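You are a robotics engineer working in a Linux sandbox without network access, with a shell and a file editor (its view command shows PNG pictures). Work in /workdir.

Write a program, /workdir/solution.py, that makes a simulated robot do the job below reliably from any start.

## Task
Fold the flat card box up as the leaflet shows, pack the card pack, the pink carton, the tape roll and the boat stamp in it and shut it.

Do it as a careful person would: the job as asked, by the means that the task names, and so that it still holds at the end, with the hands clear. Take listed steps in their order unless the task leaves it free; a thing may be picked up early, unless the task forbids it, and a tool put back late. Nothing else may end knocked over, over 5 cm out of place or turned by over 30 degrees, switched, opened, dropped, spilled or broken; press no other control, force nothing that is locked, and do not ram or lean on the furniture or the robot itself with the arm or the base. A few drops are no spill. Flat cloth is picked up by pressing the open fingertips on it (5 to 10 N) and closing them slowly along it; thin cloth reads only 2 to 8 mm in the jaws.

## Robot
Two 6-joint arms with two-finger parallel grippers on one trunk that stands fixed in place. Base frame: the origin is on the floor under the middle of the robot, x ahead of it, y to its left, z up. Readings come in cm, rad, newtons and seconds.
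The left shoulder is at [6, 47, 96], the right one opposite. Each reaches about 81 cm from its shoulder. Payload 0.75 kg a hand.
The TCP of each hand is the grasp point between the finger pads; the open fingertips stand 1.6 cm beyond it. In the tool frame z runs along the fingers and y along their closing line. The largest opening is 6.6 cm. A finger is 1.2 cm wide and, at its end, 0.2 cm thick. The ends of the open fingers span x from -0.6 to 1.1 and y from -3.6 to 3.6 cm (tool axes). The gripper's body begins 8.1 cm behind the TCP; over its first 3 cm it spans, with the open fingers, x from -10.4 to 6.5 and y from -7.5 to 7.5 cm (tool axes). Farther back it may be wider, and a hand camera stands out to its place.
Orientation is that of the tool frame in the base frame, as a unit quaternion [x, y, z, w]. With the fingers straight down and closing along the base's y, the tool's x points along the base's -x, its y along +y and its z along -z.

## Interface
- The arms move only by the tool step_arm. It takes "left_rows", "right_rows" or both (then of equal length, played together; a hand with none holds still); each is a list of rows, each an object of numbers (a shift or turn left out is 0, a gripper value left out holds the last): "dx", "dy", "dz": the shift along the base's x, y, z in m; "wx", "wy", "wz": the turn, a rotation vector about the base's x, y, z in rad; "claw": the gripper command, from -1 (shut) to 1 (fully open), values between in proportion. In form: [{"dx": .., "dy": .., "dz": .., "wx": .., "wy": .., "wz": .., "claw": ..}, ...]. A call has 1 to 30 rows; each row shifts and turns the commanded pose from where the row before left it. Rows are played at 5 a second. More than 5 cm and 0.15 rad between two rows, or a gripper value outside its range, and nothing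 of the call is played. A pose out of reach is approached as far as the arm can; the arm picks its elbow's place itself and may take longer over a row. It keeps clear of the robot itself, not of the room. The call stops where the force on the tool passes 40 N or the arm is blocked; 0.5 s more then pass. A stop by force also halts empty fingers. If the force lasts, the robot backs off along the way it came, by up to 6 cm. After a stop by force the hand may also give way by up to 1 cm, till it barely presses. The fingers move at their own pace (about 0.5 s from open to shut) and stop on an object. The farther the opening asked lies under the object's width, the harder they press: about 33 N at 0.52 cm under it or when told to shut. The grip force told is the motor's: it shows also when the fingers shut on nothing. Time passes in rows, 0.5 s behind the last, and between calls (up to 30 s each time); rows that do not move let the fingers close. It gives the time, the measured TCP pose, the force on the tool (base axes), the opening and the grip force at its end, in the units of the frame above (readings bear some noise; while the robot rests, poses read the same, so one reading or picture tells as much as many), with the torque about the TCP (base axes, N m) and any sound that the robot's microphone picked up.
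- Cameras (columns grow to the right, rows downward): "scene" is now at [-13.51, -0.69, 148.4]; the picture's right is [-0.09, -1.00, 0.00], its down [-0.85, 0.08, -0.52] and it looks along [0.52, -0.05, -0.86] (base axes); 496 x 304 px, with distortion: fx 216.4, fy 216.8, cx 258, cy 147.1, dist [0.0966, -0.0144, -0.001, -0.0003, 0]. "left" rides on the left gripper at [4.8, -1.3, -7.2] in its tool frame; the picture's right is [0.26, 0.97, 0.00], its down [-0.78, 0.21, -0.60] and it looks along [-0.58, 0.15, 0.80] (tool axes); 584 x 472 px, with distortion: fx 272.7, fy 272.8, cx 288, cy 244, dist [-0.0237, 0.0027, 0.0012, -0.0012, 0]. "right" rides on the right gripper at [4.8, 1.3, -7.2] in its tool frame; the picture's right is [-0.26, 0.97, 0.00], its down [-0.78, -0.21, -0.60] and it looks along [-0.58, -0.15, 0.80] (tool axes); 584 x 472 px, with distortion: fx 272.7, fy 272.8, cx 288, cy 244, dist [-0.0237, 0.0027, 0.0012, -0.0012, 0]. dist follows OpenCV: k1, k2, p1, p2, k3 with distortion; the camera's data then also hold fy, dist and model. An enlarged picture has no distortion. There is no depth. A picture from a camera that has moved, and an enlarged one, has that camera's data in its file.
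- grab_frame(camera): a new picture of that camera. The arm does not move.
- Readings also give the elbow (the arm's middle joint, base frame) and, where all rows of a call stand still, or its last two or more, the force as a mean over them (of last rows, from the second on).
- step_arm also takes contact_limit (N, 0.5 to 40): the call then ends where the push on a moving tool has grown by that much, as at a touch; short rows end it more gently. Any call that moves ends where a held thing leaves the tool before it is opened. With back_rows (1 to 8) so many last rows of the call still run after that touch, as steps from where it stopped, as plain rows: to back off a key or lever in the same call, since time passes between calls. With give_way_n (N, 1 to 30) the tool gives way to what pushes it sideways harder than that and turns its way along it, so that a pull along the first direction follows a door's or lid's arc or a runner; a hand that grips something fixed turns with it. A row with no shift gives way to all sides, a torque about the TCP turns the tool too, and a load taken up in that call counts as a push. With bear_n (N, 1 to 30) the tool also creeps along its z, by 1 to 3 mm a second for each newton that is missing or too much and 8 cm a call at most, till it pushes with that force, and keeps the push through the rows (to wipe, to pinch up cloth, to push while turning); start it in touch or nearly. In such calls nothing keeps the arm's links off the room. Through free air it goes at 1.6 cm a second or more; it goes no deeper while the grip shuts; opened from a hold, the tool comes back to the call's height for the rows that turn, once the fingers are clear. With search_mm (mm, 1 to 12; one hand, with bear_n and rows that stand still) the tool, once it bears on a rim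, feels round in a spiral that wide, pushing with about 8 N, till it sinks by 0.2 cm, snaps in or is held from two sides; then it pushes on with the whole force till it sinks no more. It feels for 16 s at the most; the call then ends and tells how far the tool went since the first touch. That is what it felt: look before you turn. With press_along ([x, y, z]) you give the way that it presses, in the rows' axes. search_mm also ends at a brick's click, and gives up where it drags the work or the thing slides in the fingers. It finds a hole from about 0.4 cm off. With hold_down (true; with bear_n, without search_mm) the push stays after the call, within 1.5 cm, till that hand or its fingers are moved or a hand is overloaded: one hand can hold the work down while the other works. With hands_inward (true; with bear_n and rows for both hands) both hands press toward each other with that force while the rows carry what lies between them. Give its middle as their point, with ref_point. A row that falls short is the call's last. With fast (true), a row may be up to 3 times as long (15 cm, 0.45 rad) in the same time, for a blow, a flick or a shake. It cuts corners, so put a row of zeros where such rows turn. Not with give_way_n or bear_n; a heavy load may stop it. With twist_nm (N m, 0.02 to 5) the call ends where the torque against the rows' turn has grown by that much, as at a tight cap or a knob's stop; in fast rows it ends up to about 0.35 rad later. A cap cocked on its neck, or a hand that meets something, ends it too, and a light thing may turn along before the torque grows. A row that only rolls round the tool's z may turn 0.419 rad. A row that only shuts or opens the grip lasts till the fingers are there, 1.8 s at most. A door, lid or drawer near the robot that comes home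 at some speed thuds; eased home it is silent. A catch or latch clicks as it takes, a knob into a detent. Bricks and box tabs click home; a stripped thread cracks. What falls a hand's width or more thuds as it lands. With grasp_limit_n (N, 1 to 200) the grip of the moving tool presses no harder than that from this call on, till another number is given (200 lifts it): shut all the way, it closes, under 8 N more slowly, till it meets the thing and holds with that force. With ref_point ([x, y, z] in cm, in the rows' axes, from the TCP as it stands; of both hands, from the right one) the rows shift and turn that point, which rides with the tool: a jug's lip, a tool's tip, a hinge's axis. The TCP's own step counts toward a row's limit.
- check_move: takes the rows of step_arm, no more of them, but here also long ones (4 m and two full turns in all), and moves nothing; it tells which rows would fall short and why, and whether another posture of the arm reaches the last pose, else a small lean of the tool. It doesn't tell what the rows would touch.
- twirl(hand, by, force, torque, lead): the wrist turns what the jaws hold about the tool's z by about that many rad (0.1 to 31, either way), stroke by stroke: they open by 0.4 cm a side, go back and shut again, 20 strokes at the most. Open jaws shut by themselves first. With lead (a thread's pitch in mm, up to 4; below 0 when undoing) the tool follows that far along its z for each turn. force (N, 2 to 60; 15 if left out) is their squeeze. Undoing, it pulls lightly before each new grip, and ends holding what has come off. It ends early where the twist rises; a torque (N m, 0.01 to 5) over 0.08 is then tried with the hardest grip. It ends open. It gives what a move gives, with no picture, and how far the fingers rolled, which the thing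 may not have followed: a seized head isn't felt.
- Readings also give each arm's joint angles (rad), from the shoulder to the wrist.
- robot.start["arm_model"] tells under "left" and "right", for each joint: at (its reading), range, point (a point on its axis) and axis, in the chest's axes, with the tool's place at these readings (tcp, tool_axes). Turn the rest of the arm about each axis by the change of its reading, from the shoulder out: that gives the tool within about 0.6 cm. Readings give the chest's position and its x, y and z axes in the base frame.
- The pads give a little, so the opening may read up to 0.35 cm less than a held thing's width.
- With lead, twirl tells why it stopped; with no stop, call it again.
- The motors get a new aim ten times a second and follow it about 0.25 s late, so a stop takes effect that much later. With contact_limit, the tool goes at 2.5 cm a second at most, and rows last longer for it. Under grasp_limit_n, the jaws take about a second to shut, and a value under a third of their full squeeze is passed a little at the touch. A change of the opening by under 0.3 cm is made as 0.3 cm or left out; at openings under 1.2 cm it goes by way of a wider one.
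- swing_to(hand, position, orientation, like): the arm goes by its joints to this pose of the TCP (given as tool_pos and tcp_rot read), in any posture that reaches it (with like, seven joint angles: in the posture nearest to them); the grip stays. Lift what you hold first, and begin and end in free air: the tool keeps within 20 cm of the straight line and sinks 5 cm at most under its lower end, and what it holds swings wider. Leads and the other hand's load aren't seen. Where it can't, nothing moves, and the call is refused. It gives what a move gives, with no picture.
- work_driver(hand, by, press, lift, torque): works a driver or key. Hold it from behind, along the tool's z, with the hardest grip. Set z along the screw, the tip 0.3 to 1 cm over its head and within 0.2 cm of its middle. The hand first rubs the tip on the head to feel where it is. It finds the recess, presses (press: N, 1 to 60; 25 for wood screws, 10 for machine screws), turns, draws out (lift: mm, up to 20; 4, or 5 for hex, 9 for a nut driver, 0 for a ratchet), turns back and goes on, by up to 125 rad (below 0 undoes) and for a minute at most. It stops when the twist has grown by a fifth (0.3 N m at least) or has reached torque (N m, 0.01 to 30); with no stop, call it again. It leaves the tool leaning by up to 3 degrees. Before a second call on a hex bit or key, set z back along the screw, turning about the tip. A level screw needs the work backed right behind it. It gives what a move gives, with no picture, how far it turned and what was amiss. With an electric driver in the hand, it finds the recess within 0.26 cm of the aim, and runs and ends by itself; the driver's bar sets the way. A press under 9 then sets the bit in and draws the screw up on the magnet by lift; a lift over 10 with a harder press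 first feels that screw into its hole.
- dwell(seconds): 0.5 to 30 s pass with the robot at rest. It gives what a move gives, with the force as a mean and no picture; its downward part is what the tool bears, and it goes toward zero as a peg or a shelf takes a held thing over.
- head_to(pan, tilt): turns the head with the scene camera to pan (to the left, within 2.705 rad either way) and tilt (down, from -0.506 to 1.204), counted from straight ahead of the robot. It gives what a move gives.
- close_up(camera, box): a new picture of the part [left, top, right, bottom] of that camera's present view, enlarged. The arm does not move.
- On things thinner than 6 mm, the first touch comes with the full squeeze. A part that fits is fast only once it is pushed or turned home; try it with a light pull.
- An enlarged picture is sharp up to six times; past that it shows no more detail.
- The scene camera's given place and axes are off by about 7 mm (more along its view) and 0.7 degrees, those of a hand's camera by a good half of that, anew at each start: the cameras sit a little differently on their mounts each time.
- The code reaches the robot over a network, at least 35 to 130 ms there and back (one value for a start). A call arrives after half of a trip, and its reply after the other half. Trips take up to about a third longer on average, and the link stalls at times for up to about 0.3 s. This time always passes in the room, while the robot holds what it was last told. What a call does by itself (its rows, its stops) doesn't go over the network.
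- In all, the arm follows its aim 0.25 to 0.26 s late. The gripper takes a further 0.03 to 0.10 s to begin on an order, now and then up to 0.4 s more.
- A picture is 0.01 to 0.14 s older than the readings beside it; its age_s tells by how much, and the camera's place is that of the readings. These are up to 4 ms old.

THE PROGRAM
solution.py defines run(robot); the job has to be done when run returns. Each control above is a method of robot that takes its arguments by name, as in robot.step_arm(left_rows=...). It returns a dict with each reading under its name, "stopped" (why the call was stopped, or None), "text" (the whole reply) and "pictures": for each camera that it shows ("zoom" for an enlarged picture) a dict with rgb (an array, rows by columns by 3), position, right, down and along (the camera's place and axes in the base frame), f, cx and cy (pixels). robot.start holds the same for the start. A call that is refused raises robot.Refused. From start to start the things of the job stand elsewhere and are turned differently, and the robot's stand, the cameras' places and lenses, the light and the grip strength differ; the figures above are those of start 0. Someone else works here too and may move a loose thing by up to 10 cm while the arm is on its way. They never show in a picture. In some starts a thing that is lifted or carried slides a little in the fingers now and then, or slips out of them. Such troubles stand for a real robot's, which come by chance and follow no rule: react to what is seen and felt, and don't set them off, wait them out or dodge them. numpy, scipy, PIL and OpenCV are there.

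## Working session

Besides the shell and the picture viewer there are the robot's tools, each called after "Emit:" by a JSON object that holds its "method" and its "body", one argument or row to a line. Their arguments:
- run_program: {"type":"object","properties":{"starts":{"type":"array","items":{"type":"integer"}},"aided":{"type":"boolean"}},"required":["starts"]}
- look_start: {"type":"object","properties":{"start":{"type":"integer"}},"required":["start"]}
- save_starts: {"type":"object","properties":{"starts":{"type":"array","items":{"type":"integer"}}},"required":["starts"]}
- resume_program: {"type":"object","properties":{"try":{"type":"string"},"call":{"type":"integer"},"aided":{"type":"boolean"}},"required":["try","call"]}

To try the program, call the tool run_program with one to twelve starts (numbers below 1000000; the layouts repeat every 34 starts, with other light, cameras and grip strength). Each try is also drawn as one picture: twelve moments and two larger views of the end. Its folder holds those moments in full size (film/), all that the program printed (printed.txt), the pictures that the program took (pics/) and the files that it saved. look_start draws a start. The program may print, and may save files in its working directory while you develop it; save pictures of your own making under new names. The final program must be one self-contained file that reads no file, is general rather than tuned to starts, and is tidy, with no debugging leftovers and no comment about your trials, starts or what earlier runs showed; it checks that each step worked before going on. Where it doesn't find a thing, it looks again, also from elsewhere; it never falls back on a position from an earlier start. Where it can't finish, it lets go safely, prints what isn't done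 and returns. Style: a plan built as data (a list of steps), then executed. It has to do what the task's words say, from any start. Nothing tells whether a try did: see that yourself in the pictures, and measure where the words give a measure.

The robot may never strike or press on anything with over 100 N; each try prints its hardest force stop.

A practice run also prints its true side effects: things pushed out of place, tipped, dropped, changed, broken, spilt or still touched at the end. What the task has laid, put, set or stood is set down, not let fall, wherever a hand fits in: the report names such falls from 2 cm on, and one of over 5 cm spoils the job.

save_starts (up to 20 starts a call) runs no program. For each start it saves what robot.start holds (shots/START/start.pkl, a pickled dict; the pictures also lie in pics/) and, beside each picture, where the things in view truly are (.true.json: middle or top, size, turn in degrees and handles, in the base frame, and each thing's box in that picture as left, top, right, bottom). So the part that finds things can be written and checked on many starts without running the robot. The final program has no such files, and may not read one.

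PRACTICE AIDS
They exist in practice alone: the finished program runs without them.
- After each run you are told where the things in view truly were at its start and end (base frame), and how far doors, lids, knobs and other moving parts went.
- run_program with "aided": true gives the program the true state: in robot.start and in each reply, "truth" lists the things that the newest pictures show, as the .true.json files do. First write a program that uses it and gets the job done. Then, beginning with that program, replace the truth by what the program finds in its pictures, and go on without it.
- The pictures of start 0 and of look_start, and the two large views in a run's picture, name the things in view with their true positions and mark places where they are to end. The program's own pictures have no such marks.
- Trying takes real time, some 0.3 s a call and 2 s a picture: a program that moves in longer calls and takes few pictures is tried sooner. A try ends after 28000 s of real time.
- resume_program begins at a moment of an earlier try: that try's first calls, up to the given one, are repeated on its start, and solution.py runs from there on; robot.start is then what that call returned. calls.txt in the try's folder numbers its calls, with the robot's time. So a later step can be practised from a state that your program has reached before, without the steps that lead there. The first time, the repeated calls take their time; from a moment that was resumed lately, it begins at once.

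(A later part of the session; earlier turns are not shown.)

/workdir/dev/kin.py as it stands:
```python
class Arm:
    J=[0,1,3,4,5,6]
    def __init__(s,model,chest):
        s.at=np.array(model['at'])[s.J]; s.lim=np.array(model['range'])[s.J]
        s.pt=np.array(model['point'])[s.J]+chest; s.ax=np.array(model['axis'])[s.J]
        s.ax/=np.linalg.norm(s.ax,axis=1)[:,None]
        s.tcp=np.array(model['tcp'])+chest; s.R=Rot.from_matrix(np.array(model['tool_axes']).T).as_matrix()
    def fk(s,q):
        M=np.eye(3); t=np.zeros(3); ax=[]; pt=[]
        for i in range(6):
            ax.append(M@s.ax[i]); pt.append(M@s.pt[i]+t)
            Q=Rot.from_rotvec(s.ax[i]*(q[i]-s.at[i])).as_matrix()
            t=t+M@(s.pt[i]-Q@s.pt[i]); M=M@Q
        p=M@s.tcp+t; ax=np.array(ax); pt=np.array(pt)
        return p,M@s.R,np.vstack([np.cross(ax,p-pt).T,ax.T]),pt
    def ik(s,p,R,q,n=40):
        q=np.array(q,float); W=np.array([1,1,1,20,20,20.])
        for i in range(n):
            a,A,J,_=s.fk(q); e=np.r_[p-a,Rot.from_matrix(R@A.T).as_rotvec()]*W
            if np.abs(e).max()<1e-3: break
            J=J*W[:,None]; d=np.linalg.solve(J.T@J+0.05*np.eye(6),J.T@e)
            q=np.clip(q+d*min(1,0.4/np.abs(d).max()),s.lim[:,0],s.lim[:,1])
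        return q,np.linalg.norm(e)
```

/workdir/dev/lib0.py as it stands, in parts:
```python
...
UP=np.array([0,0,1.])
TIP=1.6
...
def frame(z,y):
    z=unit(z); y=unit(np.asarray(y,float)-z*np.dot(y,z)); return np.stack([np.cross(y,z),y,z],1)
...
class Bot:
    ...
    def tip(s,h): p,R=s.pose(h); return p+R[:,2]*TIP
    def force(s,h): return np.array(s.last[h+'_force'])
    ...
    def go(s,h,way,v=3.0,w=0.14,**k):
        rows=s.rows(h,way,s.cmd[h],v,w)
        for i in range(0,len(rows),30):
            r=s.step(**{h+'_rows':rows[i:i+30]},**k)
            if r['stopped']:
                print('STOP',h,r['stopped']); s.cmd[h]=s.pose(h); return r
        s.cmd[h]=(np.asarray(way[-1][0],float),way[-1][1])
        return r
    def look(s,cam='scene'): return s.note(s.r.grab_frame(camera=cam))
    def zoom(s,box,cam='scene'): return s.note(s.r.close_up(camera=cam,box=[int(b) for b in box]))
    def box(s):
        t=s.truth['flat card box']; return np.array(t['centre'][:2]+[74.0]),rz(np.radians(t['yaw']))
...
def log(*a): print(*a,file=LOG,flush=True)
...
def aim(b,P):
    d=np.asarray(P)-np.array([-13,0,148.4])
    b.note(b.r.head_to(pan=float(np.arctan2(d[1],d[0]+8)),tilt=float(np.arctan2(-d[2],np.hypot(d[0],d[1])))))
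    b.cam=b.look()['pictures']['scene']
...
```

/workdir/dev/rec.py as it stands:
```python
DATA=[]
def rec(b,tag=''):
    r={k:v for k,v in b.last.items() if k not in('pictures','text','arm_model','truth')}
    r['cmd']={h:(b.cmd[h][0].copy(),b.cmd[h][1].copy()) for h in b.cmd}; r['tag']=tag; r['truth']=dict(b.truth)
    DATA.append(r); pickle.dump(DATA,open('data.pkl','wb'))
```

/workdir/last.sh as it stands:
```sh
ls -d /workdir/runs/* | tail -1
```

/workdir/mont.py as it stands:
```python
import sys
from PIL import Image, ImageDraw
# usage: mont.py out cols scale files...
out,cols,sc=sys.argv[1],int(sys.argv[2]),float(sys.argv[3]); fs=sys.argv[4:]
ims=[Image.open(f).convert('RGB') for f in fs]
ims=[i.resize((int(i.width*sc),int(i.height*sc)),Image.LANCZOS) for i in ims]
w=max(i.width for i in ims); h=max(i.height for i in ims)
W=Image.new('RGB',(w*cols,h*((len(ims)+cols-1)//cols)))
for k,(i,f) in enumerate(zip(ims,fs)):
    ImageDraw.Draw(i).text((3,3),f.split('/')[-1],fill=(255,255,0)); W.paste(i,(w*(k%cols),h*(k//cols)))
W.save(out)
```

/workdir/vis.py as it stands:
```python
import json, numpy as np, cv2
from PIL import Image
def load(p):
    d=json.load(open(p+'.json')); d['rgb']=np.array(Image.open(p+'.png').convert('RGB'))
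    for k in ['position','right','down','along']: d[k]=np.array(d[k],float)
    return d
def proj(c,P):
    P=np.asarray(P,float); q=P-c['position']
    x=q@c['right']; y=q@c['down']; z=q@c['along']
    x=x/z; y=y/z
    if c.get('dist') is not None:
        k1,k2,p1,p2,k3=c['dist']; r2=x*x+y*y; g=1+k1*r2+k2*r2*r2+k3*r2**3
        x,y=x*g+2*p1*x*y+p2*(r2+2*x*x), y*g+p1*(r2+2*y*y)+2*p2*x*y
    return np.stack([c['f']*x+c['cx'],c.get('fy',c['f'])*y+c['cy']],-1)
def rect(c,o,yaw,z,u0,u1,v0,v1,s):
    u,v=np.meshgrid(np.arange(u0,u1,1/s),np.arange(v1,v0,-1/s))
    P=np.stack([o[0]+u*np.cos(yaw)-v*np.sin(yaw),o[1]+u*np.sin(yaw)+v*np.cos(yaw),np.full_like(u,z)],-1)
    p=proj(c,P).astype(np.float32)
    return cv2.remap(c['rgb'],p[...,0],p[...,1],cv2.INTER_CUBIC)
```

View /workdir/tmp/a.png

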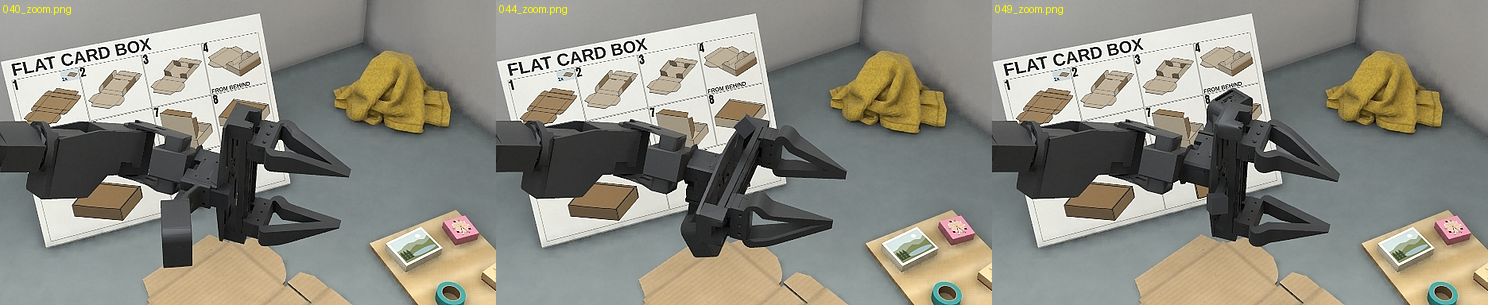

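```bash
cd /workdir; cat > tmp/an1.py <<'EOF'
import numpy as np,pickle,sys
from scipy.spatial.transform import Rotation as Rot
np.set_printoptions(precision=3,suppress=True,linewidth=200)
exec(open('dev/kin.py').read())
s=pickle.load(open('shots/0/start.pkl','rb')); A=Arm(s['arm_model']['left'],np.array(s['chest position']))
D=pickle.load(open('runs/014_start0/data.pkl','rb'))
for d in D:
    q=np.array(d['left_joint angles'])[A.J]; p,R,J,_=A.fk(q)
    pm=np.array(d['left_tool_pos']); Rm=Rot.from_quat(d['left_tcp_rot']).as_matrix()
    c,C=d['cmd']['left']
    dq=np.linalg.solve(J,np.r_[c-pm,Rot.from_matrix(C@Rm.T).as_rotvec()])
    tau=-J.T@np.r_[np.array(d['left_force'])/100,d['left_moment']]
    print(d['tag'][:14].ljust(14),np.round(pm-p,2),np.round(np.degrees(dq),2),np.round(tau,2))
import vis,cv2
ims=[]
for d,f in zip([d for d in D if d['tag']=='shape'],['040','044','049']):
    c=vis.load('runs/014_start0/pics/%s_zoom'%f); im=cv2.resize(c['rgb'],None,fx=2,fy=2,interpolation=cv2.INTER_CUBIC)
    im=np.clip(255*(im/255.)**0.6,0,255).astype(np.uint8)
    p=np.array(d['left_tool_pos']); R=Rot.from_quat(d['left_tcp_rot']).as_matrix()
    def L(a,b,col): cv2.line(im,*[tuple(int(v) for v in vis.proj(c,p+R@np.array(x))*2) for x in (a,b)],col,1)
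    for z in (1.6,-3,-8.1,-11.1,-15,-20):
        L((-10.4,0,z),(6.5,0,z),(255,0,0)); L((0,-7.5,z),(0,7.5,z),(0,255,0))
    ims.append(im[130:590,:800])
cv2.imwrite('tmp/a.png',np.vstack([np.hstack(ims[:2]),np.hstack([ims[2],ims[2]*0])])[...,::-1])
EOF
PYTHONPATH=. python3 tmp/an1.py
```

```text
air            [ 0.01 -0.05  0.02] [-0.39  0.91  0.09  1.04 -0.84 -0.79] [ 0.19  0.84  0.56  0.02 -0.06 -0.04]
from (1, 0, 0) [-0.01 -0.02 -0.03] [-0.38 -0.74  0.1   1.04 -0.84 -0.85] [ 0.01 -0.29  2.64 -0.09  1.75 -0.04]
from (-1, 0, 0 [-0.    0.02 -0.02] [-0.52  1.01 -0.99  1.03 -0.23 -1.08] [-0.2  -0.73 -2.94 -0.19 -1.57 -0.06]
from (0, 1, 0) [0.04 0.01 0.01] [-0.44  0.95 -0.73  1.19 -0.5  -0.93] [-0.09 -0.46 -2.57 -0.12 -1.44 -0.  ]
from (0, -1, 0 [-0.04  0.02 -0.01] [-0.44 -0.06 -0.03  1.01 -0.69 -1.14] [ 0.21  0.38  2.13  0.02  1.12 -0.03]
from (0, 0, 1) [-0.02  0.01  0.  ] [-0.45  0.95  0.04  1.08 -0.83 -1.17] [ 0.18  1.17  0.76  0.02 -0.09 -0.06]
from (0, 0, -1 [-0.02  0.   -0.  ] [-0.46 -0.72 -0.55  1.1  -0.42 -1.08] [ 0.14 -1.85  0.02 -0.    0.85 -0.02]
z 1            [-0.03  0.02 -0.02] [-0.45  1.06 -0.22  1.06 -0.81 -1.01] [ 0.32  1.4   0.8   0.01 -0.11 -0.07]
z 0.3          [-0.   -0.02  0.08] [-0.5   1.28 -0.51  1.2  -0.61 -1.17] [ 0.11  1.41  1.13 -0.07  0.12 -0.07]
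z 0            [ 0.03 -0.06  0.04] [-0.52  1.15 -0.38  1.26 -0.84 -1.23] [-0.08  1.24  0.09 -0.12 -0.51 -0.07]
z -0.3         [-0.03 -0.02 -0.01] [-0.49  1.26 -0.55  1.22 -0.55 -1.18] [ 0.18  1.22  0.71 -0.04 -0.08 -0.06]
z -0.6         [ 0.   -0.03  0.04] [-0.48  1.45 -0.5   1.24 -0.91 -1.19] [-0.14  3.27  0.88 -0.2  -0.76 -0.04]
z -0.9         [-0.01 -0.01  0.03] [-0.43  1.79 -0.44  1.08 -1.33 -0.97] [-0.22  4.71  0.68 -0.22 -1.51 -0.  ]
z back         [-0.01 -0.01  0.04] [-0.43  1.04 -0.43  1.1  -0.58 -0.99] [ 0.02  3.18  0.83 -0.07 -0.58  0.03]
drag 0.5 0     [-0.03  0.03 -0.  ] [-0.66  1.42 -1.22  1.27 -0.26 -1.23] [ 0.13  1.17 -2.6  -0.05 -2.02 -0.  ]
drag 1 0       [-0.05  0.02 -0.02] [-0.71  1.36 -1.11  1.13 -0.45 -1.27] [-0.59  0.65 -2.34 -0.29 -1.66 -0.02]
drag 2 0       [-0.01  0.01  0.  ] [-0.73  1.34 -1.11  1.11 -0.43 -1.17] [-0.18  0.44 -2.66 -0.08 -1.83  0.01]
drag 2 -0.5    [-0.02  0.01  0.02] [-0.19  1.28 -1.02  1.25 -0.42 -0.81] [ 0.43  1.93 -1.7   0.05 -1.75 -0.  ]
drag 2 -1      [0.06 0.02 0.02] [ 0.23  1.22 -0.86  1.25 -0.53 -0.43] [ 0.85  1.   -2.27  0.23 -1.86  0.01]
drag 2 -2      [ 0.04  0.04 -0.01] [ 0.4   1.34 -1.1   1.48 -0.16 -0.51] [ 1.17  1.39 -1.32  0.36 -1.35  0.05]
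drag 2 -4      [ 0.01  0.07 -0.02] [ 0.35  1.23 -0.85  1.62 -0.44 -0.51] [ 0.95  1.   -2.03  0.36 -1.73  0.1 ]
turn -5        [ 0.08 -0.05  0.05] [ 0.04  1.05 -0.6   1.61 -0.48 -1.66] [ 0.54  0.87 -1.68  0.23 -1.43  0.04]
turn -12       [0.01 0.01 0.02] [ 0.11  1.06 -0.56  1.28 -0.27 -1.72] [0.33 2.18 1.53 0.18 0.2  0.01]
up             [-0.01 -0.01  0.03] [-0.3  -1.19 -0.5   1.08 -0.34 -1.06] [-0.14 -2.32 -0.9   0.03  0.4   0.01]
shape          [0.01 0.03 0.08] [-0. -0.  0.  0.  0.  0.] [ 1.36 -1.63  0.73 -0.49 -1.33 -0.02]
shape          [0.   0.02 0.03] [-0. -0.  0.  0.  0.  0.] [ 0.75 -1.07  0.46 -0.3  -0.76 -0.04]
shape          [ 0.03  0.02 -0.01] [-0. -0.  0.  0.  0.  0.] [ 1.35 -0.98  1.02 -0.42 -1.14  0.09]Traceback (most recent call last):
  File "/workdir/tmp/an1.py", line 14, in <module>
    import vis,cv2
  File "/workdir/vis.py", line 1, in <module>
    import json, numpy as np, cv2
ModuleNotFoundError: No module named 'cv2'
```

View /workdir/tmp/a.png

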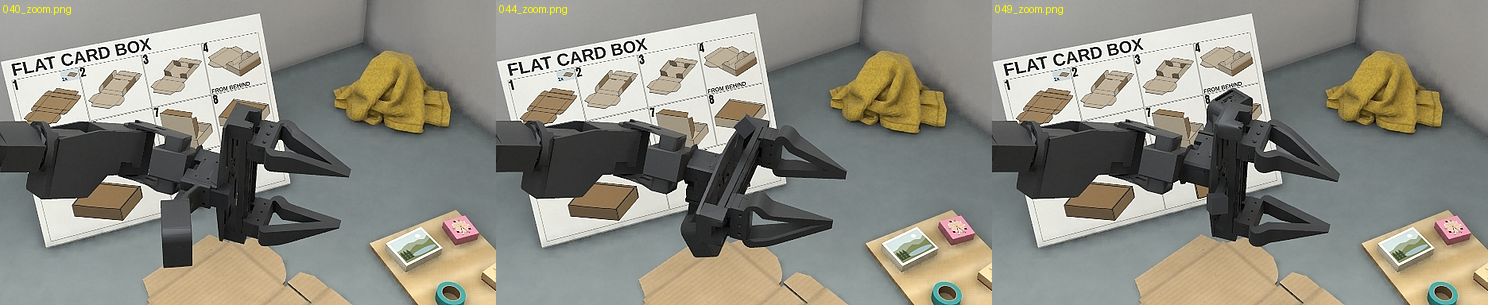

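```bash
cd /workdir; sed -i 's/^import vis,cv2/sys.path.insert(0,"."); import vis,cv2/' tmp/an1.py; python3 tmp/an1.py >/dev/null
```

```text
(no output)
```

View /workdir/tmp/a.png

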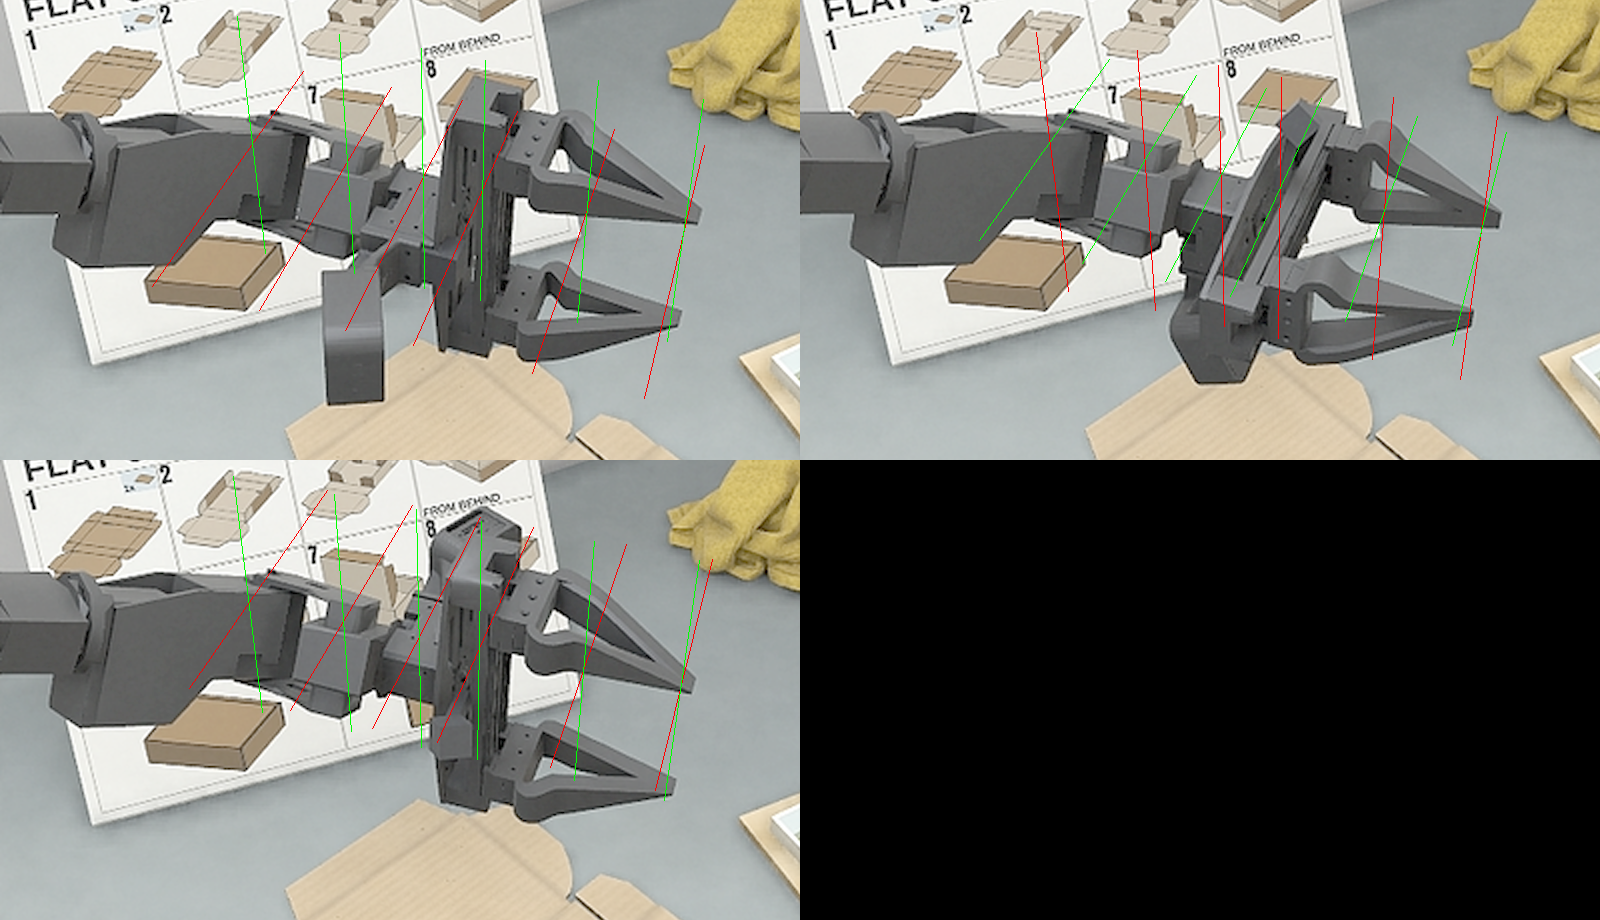

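```bash
cd /workdir; cat > dev/e5.py <<'EOF'
def claw_of(w): return float(np.clip(w/3.3-1,-1,1))
def run(robot):
    b=Bot(robot); o,B=b.box(); aim(b,o); h='left'
    for z,F,rate,r0,ui in [(-0.8,15,0.01,-2.5,-7.0),(-0.8,15,0.03,-2.5,-7.0),(-1.2,20,0.01,-2.5,-7.0),(-1.2,20,0.03,-2.5,-7.0),(-1.2,20,0.03,-4.5,-7.0),(-1.2,20,0.03,-0.5,-7.0),(-1.2,12,0.06,-2.5,-7.0)]:
        b.look(); o,B=b.box(); U,V=B[:,0],B[:,1]
        def W(u,v,w): return o+B@[u,v,w]
        def rep(t):
            T=b.truth['flat card box']; p,R=b.pose(h); w=b.last[h+'_gripper_width']; rec(b,t)
            a,c=B.T@(b.tip(h)+R[:,1]*w/2-o),B.T@(b.tip(h)-R[:,1]*w/2-o)
            log(t,a[[0,2]],c[[0,2]],w,b.last[h+'_finger_force'],np.round((B.T@b.force(h))[[0,2]]),b.truth['left side']['now'],round((T['centre']-o)@U,2),b.rep['stopped'] or '')
        R0=frame(-UP,-U)
        if R0[:,0]@V>0: R0=frame(-UP,U)
        def pose(inner,roll,w,claw=None):
            Q=Rot.from_rotvec(V*np.radians(roll)).as_matrix(); R=Q@R0
            return (inner-Q@U*w/2-TIP*R[:,2],R,claw_of(w) if claw is None else claw)
        v=1; log('--',z,F,rate,r0)
        b.go(h,[pose(W(ui,v,5),r0,6.6),pose(W(ui,v,1),r0,6.6)],grasp_limit_n=200)
        b.go(h,[pose(W(ui,v,z),r0,6.6)],v=0.4,w=0.03); rep('flat')
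        b.go(h,[pose(W(ui,v,z),r0,5.8,-1)]*8,v=0.3,grasp_limit_n=F); rep('sq')
        b.zoom([280,150,400,247],h)
        for roll in (1,4,8):
            w=b.last[h+'_gripper_width']
            if w<3: break
            b.go(h,[pose(W(ui,v,z),roll,w,-1)],v=0.3,w=rate); rep('r%d'%roll)
            if roll==4: b.zoom([280,150,400,247],h)
        b.go(h,[pose(W(ui,v,z),roll,6.6)]*3+[pose(W(ui,v,3),roll,6.6)])
        T=b.truth['flat card box']; 
        if (np.array(T['centre'][:2])-[35,12.6])@U[:2]>2:
            o,B=b.box(); b.go(h,[pose(W(3,4,3),0,6.6),pose(W(3,4,-1),0,6.6),pose(W(0,4,-1),0,6.6),pose(W(0,4,3),0,6.6)],v=0.8)
EOF
cat dev/lib0.py dev/kin.py dev/rec.py dev/e5.py > solution.py
```

```text
(no output)
```

Emit:
{"method": "run_program", "body": {
  "starts": [0],
  "aided": true
}}

```text
start 0: the program ran to its end; ended at 115 s after 74 calls; force stops 7, the hardest at 48 N; side effects: none; picture: runs/015_start0/film.png
truly, at the start (base frame, cm): flat card box middle [35.0, 12.6, 74.1], turned -33.0 degrees; card pack middle [58.3, -3.3, 75.7], turned -46.0 degrees; flat card box inside top [35.1, 12.7, 74.3], turned -33.0 degrees; pink carton middle [64.1, -10.2, 75.7], turned -57.0 degrees; tape roll middle [50.7, -9.1, 75.7], turned 130.0 degrees; boat stamp middle [56.2, -15.6, 75.7], turned -40.0 degrees; flat card box back wall middle [39.7, 20.0, 74.1], turned to -0.0 degrees (shut 90.0, open 0.0); flat card box right side middle [44.1, 6.7, 74.1], turned to 0.0 degrees (shut 90.0, open 0.0); flat card box right back ear middle [48.8, 14.1, 74.1], turned to 0.0 degrees (shut 90.0, open 0.0); flat card box front wall middle [30.2, 5.1, 74.1], turned to -0.0 degrees (shut 90.0, open 0.0); flat card box lid middle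 [44.2, 27.0, 74.1], turned to -0.0 degrees (shut 90.0, open 0.0); flat card box left side middle [25.9, 18.4, 74.1], turned to 0.0 degrees (shut 90.0, open 0.0); flat card box left back ear middle [30.6, 25.8, 74.1], turned to 0.0 degrees (shut 90.0, open 0.0); flat card box right front ear middle [39.2, -0.9, 74.1], turned to -0.0 degrees (shut 90.0, open 0.0); flat card box right lid wing middle [52.6, 22.0, 74.1], turned to 0.0 degrees (shut 90.0, open 0.0); flat card box wall top middle [28.9, 3.0, 74.1], turned to -0.0 degrees (shut 90.0, open 0.0)
truly, at the end (base frame, cm): flat card box middle [36.5, 9.1, 74.1], turned -49.0 degrees; card pack middle [59.0, -4.3, 75.7], turned -41.0 degrees; flat card box inside top [36.7, 9.2, 74.3], turned -49.0 degrees; pink carton middle [65.3, -10.6, 75.7], turned -52.0 degrees; tape roll middle [51.9, -10.5, 75.7], turned 134.0 degrees; boat stamp middle [57.8, -16.6, 75.7], turned -35.0 degrees; flat card box back wall middle [43.2, 14.9, 74.2], turned to 0.0 degrees (shut 90.0, open 0.0); flat card box left side middle [29.4, 17.2, 74.2], turned to 0.3 degrees (shut 90.0, open 0.0); flat card box left back ear middle [36.0, 23.0, 74.2], turned to 1.2 degrees (shut 90.0, open 0.0); flat card box right side middle [43.6, 0.9, 74.2], turned to 0.5 degrees (shut 90.0, open 0.0); flat card box right back ear middle [50.2, 6.7, 74.2], turned to 0.4 degrees (shut 90.0, open 0.0); flat card box front wall middle [29.9, 3.3, 74.2], turned to 0.2 degrees (shut 90.0, open 0.0); flat card box lid middle [49.4, 20.3, 74.2], turned to -0.0 degrees (shut 90.0, open 0.0); flat card box wall top middle [28.0, 1.6, 74.2], turned to -0.1 degrees (shut 90.0, open 0.0); flat card box left lid wing middle [43.2, 27.9, 74.2], turned to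 0.3 degrees (shut 90.0, open 0.0); flat card box left front ear middle [22.6, 11.3, 74.2], turned to 0.7 degrees (shut 90.0, open 0.0)
truly, parts that move: flat card box back wall turns from 90 (shut) to 0 (open) degrees: -0 at the start, -0 to 0.2 on the way, 0 at the end; flat card box right side turns from 90 (shut) to 0 (open) degrees: 0 at the start, 0 to 0.5 on the way, 0.5 at the end; flat card box right back ear turns from 90 (shut) to 0 (open) degrees: 0 at the start, 0 to 0.5 on the way, 0.4 at the end; flat card box front wall turns from 90 (shut) to 0 (open) degrees: -0 at the start, -0 to 0.7 on the way, 0.2 at the end; flat card box lid turns from 90 (shut) to 0 (open) degrees: -0 at the start, -0.1 to -0 on the way, -0 at the end; flat card box left side turns from 90 (shut) to 0 (open) degrees: 0 at the start, -0.1 to 13.6 on the way, 0.3 at the end; flat card box left back ear turns from 90 (shut) to 0 (open) degrees: 0 at the start, 0 to 1.3 on the way, 1.2 at the end; flat card box right front ear turns from 90 (shut) to 0 (open) degrees: -0 at the start, -0 to -0 on the way, -0 at the end
STOP left stopped in row 3 (left hand): the force on the tool passed its limit at 40 N (the readings are from after the stop); the commanded pose is now the measured one
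STOP left stopped in row 2 (left hand): the force on the tool passed its limit at 42 N (the readings are from after the stop); the commanded pose is now the measured one
STOP left stopped in row 6 (left hand): the force on the tool passed its limit at 41 N (the readings are from after the stop); the commanded pose is now the measured one
STOP left stopped in row 2 (left hand): the force on the tool passed its limit at 40 N (the readings are from after the stop); the commanded pose is now the measured one
STOP left stopped in row 6 (left hand): the force on the tool passed its limit at 48 N (the readings are from after the stop); the commanded pose is now the measured one
STOP left stopped in row 7 (left hand): the force on the tool passed its limit at 43 N (the readings are from after the stop); the commanded pose is now the measured one
STOP left stopped in row 4 (left hand): the force on the tool passed its limit at 40 N (the readings are from after the stop); the commanded pose is now the measured one
```

```bash
cd /workdir; R=$(./last.sh); cat $R/log.txt; python3 mont.py tmp/a.png 6 0.42 $R/pics/*zoom.png
```

```text
-- -0.8 15 0.01 -2.5
flat [-13.62   0.  ] [-7.03  0.36] 6.6 0.1 [-5. 18.] 0.0 0.0 
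sq [-13.     0.01] [-7.45  0.28] 5.55 13.0 [-11.  19.] 0.0 -0.08 
r1 [-12.8    0.34] [-7.25  0.3 ] 5.55 11.8 [-11.  14.] 4.2 0.11 
r4 [-12.61   0.62] [-7.35  0.31] 5.27 12.5 [-10.  15.] 7.7 0.25 
r8 [-10.7    0.64] [-8.24  0.33] 2.48 0.6 [-1.  5.] 0.1 -0.47 
-- -0.8 15 0.03 -2.5
flat [-13.53   0.02] [-6.94  0.38] 6.6 0.0 [-3. 15.] 0.3 0.0 
sq [-12.94   0.03] [-7.4  0.3] 5.55 15.4 [-10.  19.] 0.2 -0.03 
r1 [-12.35   0.35] [-7.64  0.29] 4.71 13.7 [-11.  15.] 4.0 0.53 
r4 [-10.53   0.44] [-8.02  0.31] 2.51 0.5 [-1.  8.] 1.1 0.39 
-- -1.2 20 0.01 -2.5
flat [-13.46  -0.  ] [-6.87  0.37] 6.6 1.5 [-4. 29.] 1.1 0.0 
sq [-12.54   0.  ] [-7.56  0.28] 4.99 16.9 [-14.  25.] 1.7 0.34 
r1 [-12.38   0.05] [-7.15  0.36] 5.24 0.2 [4. 1.] 1.3 1.18 stopped in row 3 (left hand): the force on the tool passed its limit at 40 N (the readings are from after the stop); the commanded pose is now the measured one
r4 [-9.14  0.28] [-9.14  0.28] 0.0 25.4 [-8. 20.] -0.1 1.95 
-- -1.2 20 0.03 -2.5
flat [-13.48   0.03] [-6.89  0.37] 6.6 0.2 [2. 5.] 0.3 0.0 stopped in row 6 (left hand): the force on the tool passed its limit at 41 N (the readings are from after the stop); the commanded pose is now the measured one
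sq [-11.46  -0.  ] [-7.41  0.27] 4.06 19.5 [-15.  33.] 1.3 1.38 
r1 [-10.46   0.23] [-6.43  0.29] 4.03 18.6 [-15.  26.] 4.4 2.35 
r4 [-10.43   0.43] [-6.4   0.28] 4.03 18.5 [-14.  25.] 7.2 2.35 
r8 [-10.4    0.72] [-6.39  0.28] 4.03 18.9 [-13.  24.] 11.2 2.35 
-- -1.2 20 0.03 -4.5
flat [-13.31   0.04] [-6.74  0.64] 6.6 0.0 [1. 7.] 0.4 0.0 stopped in row 6 (left hand): the force on the tool passed its limit at 48 N (the readings are from after the stop); the commanded pose is now the measured one
sq [-11.83   0.07] [-8.28  0.38] 3.56 1.7 [1. 5.] 0.0 1.13 stopped in row 7 (left hand): the force on the tool passed its limit at 43 N (the readings are from after the stop); the commanded pose is now the measured one
r1 [-9.21  0.28] [-7.97  0.28] 1.24 19.7 [-16.  25.] -0.0 3.55 
-- -1.2 20 0.03 -0.5
flat [-12.95   0.12] [-6.48  0.32] 6.48 0.2 [-8. 23.] 0.4 0.35 
sq [-12.4    0.15] [-6.39  0.35] 6.01 19.4 [-15.  24.] 0.7 0.5 
r1 [-12.39   0.24] [-6.38  0.32] 6.01 18.9 [-10.  19.] 2.4 0.5 
r4 [-12.36   0.56] [-6.38  0.34] 5.98 18.2 [-11.  20.] 6.5 0.5 
r8 [-10.27   0.58] [-7.55  0.31] 2.73 1.8 [ 0. 13.] 0.2 -0.64 
-- -1.2 12 0.06 -2.5
flat [-13.3   -0.02] [-6.71  0.34] 6.6 0.1 [-9. 36.] 0.6 0.0 
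sq [-12.97   0.03] [-6.81  0.36] 6.17 3.4 [2. 3.] 0.6 -0.14 stopped in row 4 (left hand): the force on the tool passed its limit at 40 N (the readings are from after the stop); the commanded pose is now the measured one
r1 [-12.29   0.24] [-6.68  0.3 ] 5.61 10.1 [-14.  23.] 4.0 0.5 
r4 [-12.03   0.57] [-6.46  0.32] 5.58 9.3 [-15.  23.] 8.4 0.71 
r8 [-12.     0.94] [-6.45  0.3 ] 5.58 9.4 [-14.  24.] 13.6 0.78 
```

View /workdir/tmp/a.png

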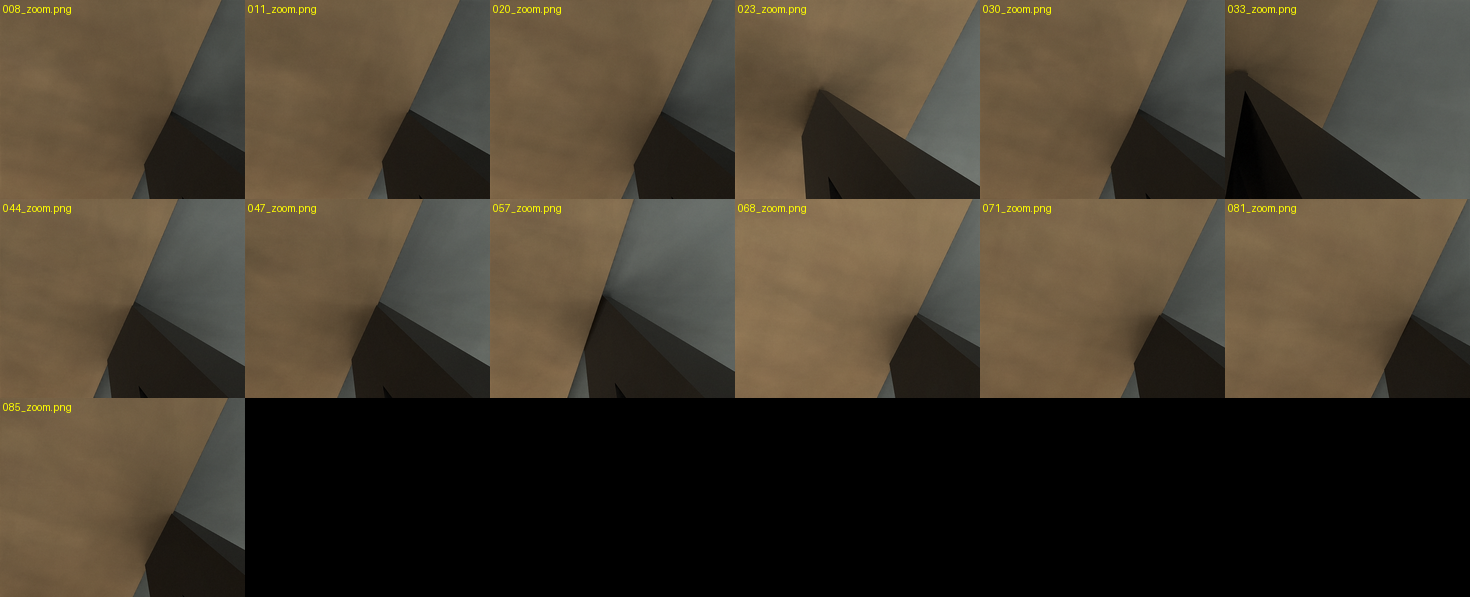

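```bash
cd /workdir; cat > dev/e6.py <<'EOF'
def claw_of(w): return float(np.clip(w/3.3-1,-1,1))
def cycle(b,h,sgn,mode,F=12,top=25,z=-0.75,over=109):
    name=('left' if sgn<0 else 'right')+' side'
    b.look(); o,B=b.box(); E=B[:,0]*sgn; A=np.cross(E,UP); V=B[:,1]
    th0=b.truth[name]['now']
    def W(e,w): return o+E*(8.65+e)+V*0.5+UP*w
    def rep(t):
        T=b.truth['flat card box']; p,R=b.pose(h); w=b.last[h+'_gripper_width']; rec(b,t)
        y=R[:,1]*np.sign(R[:,1]@E); f=lambda x:np.array([(x-o)@E-8.65,x[2]-74])
        log(' ',t,f(b.tip(h)+y*w/2),f(b.tip(h)-y*w/2),w,b.last[h+'_finger_force'],np.round([b.force(h)@E,b.force(h)[2]]),b.truth[name]['now'],round((T['centre']-o)@E,2),(b.rep['stopped'] or '')[:60])
    R0=frame(-UP,E)
    if R0[:,0]@V>0: R0=frame(-UP,-E)
    def pose(inner,roll,w,claw=None):
        Q=Rot.from_rotvec(A*np.radians(roll)).as_matrix(); R=Q@R0
        return (inner+Q@E*w/2-TIP*R[:,2],R,claw_of(w) if claw is None else claw)
    log(name,mode,th0)
    edge=4.33*np.cos(np.radians(th0)); d=min(6.6-0.9-edge,3.0 if mode=='over' else 2.2); r0=-2.5
    b.go(h,[pose(W(-d,7),r0,6.6),pose(W(-d,1),r0,6.6)],grasp_limit_n=200)
    b.go(h,[pose(W(-d,z),r0,6.6)],v=0.4,w=0.03); rep('flat')
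    if mode!='over':
        b.go(h,[pose(W(-d,z),r0,d+edge,claw_of(d+edge-1))]*7,v=0.3,grasp_limit_n=F); rep('sq')
        for roll in ([1] if mode=='nudge' else [8,16,top]):
            w=b.last[h+'_gripper_width']
            if b.last[h+'_finger_force']<3: break
            b.go(h,[pose(W(-d,z),roll,w,claw_of(w-1))],v=0.3,w=0.06); rep('r%d'%roll)
        w=b.last[h+'_gripper_width']
        b.go(h,[pose(W(-d,1),roll,w,claw_of(w+0.3)),pose(W(-d,1),roll,w+1),pose(W(-d,7),roll,w+1)]); rep('up')
    else:
        for th in [t for t in (60,75,90,100) if t>th0+8]+[over]:
            roll=min(25,(th-th0)*0.8); t=np.radians(th); r=np.radians(roll)
            c=np.array([4.33*np.cos(t)+0.14*np.sin(t)+d,4.33*np.sin(t)-0.14]); w=c@[np.cos(r),np.sin(r)]
            b.go(h,[pose(W(-d,z+0.2),roll,w)]*2,v=0.4,w=0.06); rep('t%d'%th)
        b.look(h)
        b.go(h,[pose(W(-d,1),roll,w),pose(W(-d,1),0,5),pose(W(-d,7),0,5)]); rep('up')
    return b.truth[name]['now']
def run(robot):
    b=Bot(robot); o,B=b.box(); aim(b,o); h='left'
    for sgn in (-1,1):
        th=cycle(b,h,sgn,'nudge',F=9)
        for k in range(6):
            if th>40: break
            th=cycle(b,h,sgn,'lift',top=28)
        if th>40: cycle(b,h,sgn,'over')
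EOF
cat dev/lib0.py dev/kin.py dev/rec.py dev/e6.py > solution.py
```

```text
(no output)
```

Emit:
{"method": "run_program", "body": {
  "starts": [0],
  "aided": true
}}

```text
start 0: the program ran to its end; ended at 117 s after 86 calls; force stops 0; side effects: none; picture: runs/016_start0/film.png
truly, at the start (base frame, cm): flat card box middle [35.0, 12.6, 74.1], turned -33.0 degrees; card pack middle [58.3, -3.3, 75.7], turned -46.0 degrees; flat card box inside top [35.1, 12.7, 74.3], turned -33.0 degrees; pink carton middle [64.1, -10.2, 75.7], turned -57.0 degrees; tape roll middle [50.7, -9.1, 75.7], turned 130.0 degrees; boat stamp middle [56.2, -15.6, 75.7], turned -40.0 degrees; flat card box back wall middle [39.7, 20.0, 74.1], turned to -0.0 degrees (shut 90.0, open 0.0); flat card box right side middle [44.1, 6.7, 74.1], turned to 0.0 degrees (shut 90.0, open 0.0); flat card box right back ear middle [48.8, 14.1, 74.1], turned to 0.0 degrees (shut 90.0, open 0.0); flat card box front wall middle [30.2, 5.1, 74.1], turned to -0.0 degrees (shut 90.0, open 0.0); flat card box lid middle [44.2, 27.0, 74.1], turned to -0.0 degrees (shut 90.0, open 0.0); flat card box left side middle [25.9, 18.4, 74.1], turned to 0.0 degrees (shut 90.0, open 0.0); flat card box left back ear middle [30.6, 25.8, 74.1], turned to 0.0 degrees (shut 90.0, open 0.0); flat card box right front ear middle [39.2, -0.9, 74.1], turned to -0.0 degrees (shut 90.0, open 0.0); flat card box right lid wing middle [52.6, 22.0, 74.1], turned to 0.0 degrees (shut 90.0, open 0.0); flat card box wall top middle [28.9, 3.0, 74.1], turned to -0.0 degrees (shut 90.0, open 0.0)
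truly, at the end (base frame, cm): flat card box middle [34.0, 13.9, 74.2], turned -37.0 degrees; card pack middle [58.3, -3.3, 75.7], turned -46.0 degrees; flat card box inside top [34.1, 14.1, 74.3], turned -37.0 degrees; pink carton middle [64.1, -10.2, 75.7], turned -57.0 degrees; tape roll middle [50.7, -9.1, 75.7], turned 130.0 degrees; boat stamp middle [56.2, -15.6, 75.7], turned -40.0 degrees; flat card box right side middle [42.7, 7.4, 74.2], turned to 0.1 degrees (shut 90.0, open 0.0); flat card box right back ear middle [47.9, 14.5, 74.2], turned to 0.2 degrees (shut 90.0, open 0.0); flat card box right front ear middle [37.3, 0.2, 74.2], turned to 0.3 degrees (shut 90.0, open 0.0); flat card box back wall middle [39.3, 21.0, 74.1], turned to -0.0 degrees (shut 90.0, open 0.0); flat card box front wall middle [28.7, 6.9, 74.2], turned to 0.1 degrees (shut 90.0, open 0.0); flat card box wall top middle [27.2, 4.9, 74.2], turned to -0.0 degrees (shut 90.0, open 0.0); flat card box right lid wing middle [52.3, 22.0, 74.2], turned to 0.1 degrees (shut 90.0, open 0.0); flat card box inner wall middle [25.8, 2.9, 74.2], turned to -0.0 degrees (shut 90.0, open 0.0); flat card box lid middle [44.3, 27.6, 74.1], turned to 0.0 degrees (shut 90.0, open 0.0); flat card box left side middle [25.4, 20.4, 74.2], turned to 0.3 degrees (shut 90.0, open 0.0)
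truly, parts that move: flat card box back wall turns from 90 (shut) to 0 (open) degrees: -0 at the start, -0 to 0.1 on the way, -0 at the end; flat card box right side turns from 90 (shut) to 0 (open) degrees: 0 at the start, 0 to 4.5 on the way, 0.1 at the end; flat card box right back ear turns from 90 (shut) to 0 (open) degrees: 0 at the start, 0 to 0.2 on the way, 0.2 at the end; flat card box front wall turns from 90 (shut) to 0 (open) degrees: -0 at the start, -0 to 0.1 on the way, 0.1 at the end; flat card box lid turns from 90 (shut) to 0 (open) degrees: -0 at the start, -0.1 to -0 on the way, 0 at the end; flat card box left side turns from 90 (shut) to 0 (open) degrees: 0 at the start, 0 to 4.2 on the way, 0.3 at the end; flat card box left back ear turns from 90 (shut) to 0 (open) degrees: 0 at the start, 0 to 0.2 on the way, 0.2 at the end; flat card box right front ear turns from 90 (shut) to 0 (open) degrees: -0 at the start, -0 to 0.3 on the way, 0.3 at the end
```

```bash
cd /workdir; R=$(./last.sh); cat $R/log.txt
```

```text
left side nudge 0.0
  flat [5.31 0.01] [-1.28  0.34] 6.6 0.1 [ 3. 16.] 0.0 0.0 
  sq [4.34 0.01] [-1.02  0.28] 5.36 8.2 [ 5. 14.] 0.0 0.08 
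  r1 [4.24 0.34] [-1.08  0.3 ] 5.33 7.5 [10. 14.] 4.2 -0.05 
  up [5.56 6.86] [-0.78  6.65] 6.35 0.0 [ 0. -5.] 0.8 -0.31 
left side lift 0.8
  flat [4.95 0.03] [-1.39  0.38] 6.35 1.5 [ 0. 13.] 0.8 0.0 
  sq [4.45 0.04] [-0.9   0.31] 5.36 9.7 [ 8. 15.] 0.8 0.17 
  r8 [3.94 0.95] [-0.98  0.32] 4.96 0.1 [ 7. 11.] 0.0 0.03 
  up [4.92 8.42] [-0.76  6.65] 5.95 0.1 [-0. -5.] 0.1 -0.05 
left side lift 0.1
  flat [5.14 0.03] [-1.42  0.36] 6.57 1.0 [ 2. 14.] 0.1 0.0 
  sq [4.47 0.01] [-0.92  0.29] 5.39 9.5 [ 8. 16.] 0.1 0.22 
  r8 [3.49 0.86] [-0.84  0.32] 4.37 0.1 [5. 9.] 0.9 0.22 
  up [4.35 8.16] [-0.79  6.56] 5.39 0.1 [-0. -5.] 0.9 0.0 
left side lift 0.9
  flat [5.18 0.02] [-1.41  0.37] 6.6 0.3 [ 1. 13.] 0.9 0.0 
  sq [4.4  0.02] [-0.98  0.29] 5.39 9.0 [ 8. 16.] 0.9 0.08 
  r8 [3.93 0.92] [-0.96  0.31] 4.93 0.0 [3. 5.] 0.0 0.08 
  up [4.86 8.17] [-0.8   6.43] 5.92 0.1 [ 0. -6.] 0.1 -0.14 
left side lift 0.1
  flat [5.14 0.04] [-1.45  0.37] 6.6 0.0 [ 0. 13.] 0.1 0.0 
  sq [4.44 0.02] [-0.95  0.3 ] 5.39 9.3 [ 7. 14.] 0.0 0.17 
  r8 [3.63 0.91] [-0.96  0.34] 4.62 0.1 [4. 6.] 0.5 0.17 
  up [4.61 8.23] [-0.75  6.57] 5.61 0.2 [-0. -5.] 0.5 -0.08 
left side lift 0.5
  flat [5.15 0.03] [-1.44  0.37] 6.6 0.1 [ 0. 12.] 0.5 0.0 
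  sq [4.38 0.02] [-1.    0.28] 5.39 9.8 [ 7. 13.] 0.5 0.08 
  r8 [3.66 0.88] [-0.92  0.32] 4.62 0.1 [5. 9.] 0.1 0.17 
  up [4.72 8.18] [-0.67  6.52] 5.64 0.0 [-0. -5.] 0.1 -0.05 
left side lift 0.1
  flat [5.12 0.02] [-1.44  0.36] 6.57 0.9 [ 1. 13.] 0.1 0.0 
  sq [4.26 0.04] [-1.03  0.31] 5.3 8.9 [ 5. 12.] 0.0 -0.05 
  r8 [3.6 0.9] [-0.9   0.33] 4.53 0.0 [ 4. 10.] 0.3 0.08 
  up [4.54 8.23] [-0.71  6.61] 5.49 0.1 [ 0. -6.] 0.3 -0.14 
right side nudge 0.2
  flat [5.09 0.09] [-1.45  0.36] 6.54 0.0 [-12.  11.] 0.2 0.0 
  sq [4.41 0.13] [-1.17  0.33] 5.58 9.6 [ 0. 12.] 0.2 0.22 
  r1 [4.43 0.46] [-1.12  0.32] 5.55 8.3 [ 8. 12.] 4.5 0.22 
  up [4.47 5.44] [-2.07  5.51] 6.54 0.0 [ 2. -4.] 0.8 -0.33 
right side lift 0.8
  flat [5.19 0.1 ] [-1.4   0.34] 6.6 1.6 [-4. 11.] 0.8 0.0 
  sq [4.36 0.16] [-1.24  0.34] 5.61 9.9 [-8. 12.] 1.4 0.22 
  r8 [3.89 1.07] [-0.93  0.35] 4.87 1.8 [ 2. 13.] 0.1 0.42 
  up [3.54 7.09] [-2.17  5.66] 5.89 0.2 [ 0. -5.] 0.1 -0.28 
right side lift 0.1
  flat [4.95 0.08] [-1.56  0.36] 6.51 0.0 [-9. 12.] 0.1 0.0 
  sq [4.45 0.16] [-1.19  0.34] 5.64 9.8 [-1. 11.] 0.4 0.22 
  r8 [4.01 1.09] [-1.01  0.35] 5.08 1.1 [ 3. 13.] 0.1 0.44 
  up [3.76 7.13] [-2.17  5.63] 6.11 0.0 [ 0. -6.] 0.1 -0.33 
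right side lift 0.1
  flat [5.12 0.07] [-1.48  0.31] 6.6 0.1 [-2. 12.] 0.1 0.14 
  sq [4.43 0.16] [-1.12  0.32] 5.55 9.5 [ 5. 11.] 0.5 0.28 
  r8 [3.72 1.03] [-0.82  0.35] 4.59 1.4 [ 3. 14.] 0.1 0.5 
  up [3.32 7.1 ] [-2.06  5.74] 5.55 0.1 [ 0. -4.] 0.1 -0.28 
right side lift 0.1
  flat [5.04 0.08] [-1.46  0.34] 6.51 0.1 [-10.  11.] 0.1 0.0 
  sq [4.45 0.13] [-1.16  0.31] 5.61 10.2 [-1. 11.] 0.2 0.22 
  r8 [3.89 1.05] [-0.86  0.35] 4.8 1.3 [ 3. 14.] 0.1 0.5 
  up [3.56 7.2 ] [-2.03  5.76] 5.77 0.0 [ 1. -5.] 0.1 -0.34 
right side lift 0.1
  flat [5.09 0.07] [-1.41  0.31] 6.51 0.0 [-4. 11.] 0.1 0.06 
  sq [4.47 0.16] [-1.14  0.34] 5.61 9.9 [-0. 10.] 0.3 0.28 
  r8 [3.94 1.06] [-0.85  0.34] 4.84 1.4 [ 3. 12.] 0.1 0.56 
  up [3.57 7.19] [-2.08  5.75] 5.83 0.1 [ 1. -5.] 0.1 -0.28 
right side lift 0.1
  flat [5.19 0.09] [-1.38  0.33] 6.57 0.1 [-8. 11.] 0.1 0.0 
  sq [4.38 0.17] [-0.91  0.33] 5.3 8.1 [ 6. 10.] 0.5 0.2 
  r8 [3.61 1.  ] [-0.71  0.36] 4.37 0.9 [ 4. 11.] 0.1 0.42 
  up [3.1  7.12] [-2.07  5.82] 5.33 0.1 [ 1. -6.] 0.1 -0.5 
```

```bash
cd /workdir; python3 - <<'EOF'
s=open('dev/e6.py').read()
s=s.replace("def cycle(b,h,sgn,mode,F=12,top=25,z=-0.75,over=109):","def cycle(b,h,sgn,mode,F=12,top=25,z=-0.75,over=109,drag=0.0,rate=0.06,pre=0.0):")
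s=s.replace("[pose(W(-d,z),r0,d+edge,claw_of(d+edge-1))]*7","[pose(W(-d-pre,z),r0,d+edge,claw_of(d+edge-1))]*7")
s=s.replace("[8,16,top]","[1,4,8,12,18,top]")
s=s.replace("b.go(h,[pose(W(-d,z),roll,w,claw_of(w-1))],v=0.3,w=0.06)","sh=pre+drag*min(roll+2.5,15); b.go(h,[pose(W(-d-sh,z),roll,w,claw_of(w-1))],v=0.3,w=rate)")
s=s.replace("        b.go(h,[pose(W(-d,1),roll,w,claw_of(w+0.3))","        d+=sh; b.go(h,[pose(W(-d,1),roll,w,claw_of(w+0.3))")
s=s[:s.index('def run')]+'''def run(robot):
    b=Bot(robot); o,B=b.box(); aim(b,o); h='left'
    for sgn in (-1,1):
        th=0
        for k,kw in enumerate([dict(F=13,z=-0.9,drag=0.07,pre=0.3,rate=0.02),dict(F=16,z=-0.95,drag=0.07,pre=0.3,rate=0.02),dict(F=10,z=-0.9,drag=0.07,pre=0.3,rate=0.02)]):
            if th>40: break
            th=cycle(b,h,sgn,'lift',top=28,**kw)
        if th>40: cycle(b,h,sgn,'over')
'''
open('dev/e7.py','w').write(s)
EOF
cat dev/lib0.py dev/kin.py dev/rec.py dev/e7.py > solution.py
```

```text
(no output)
```

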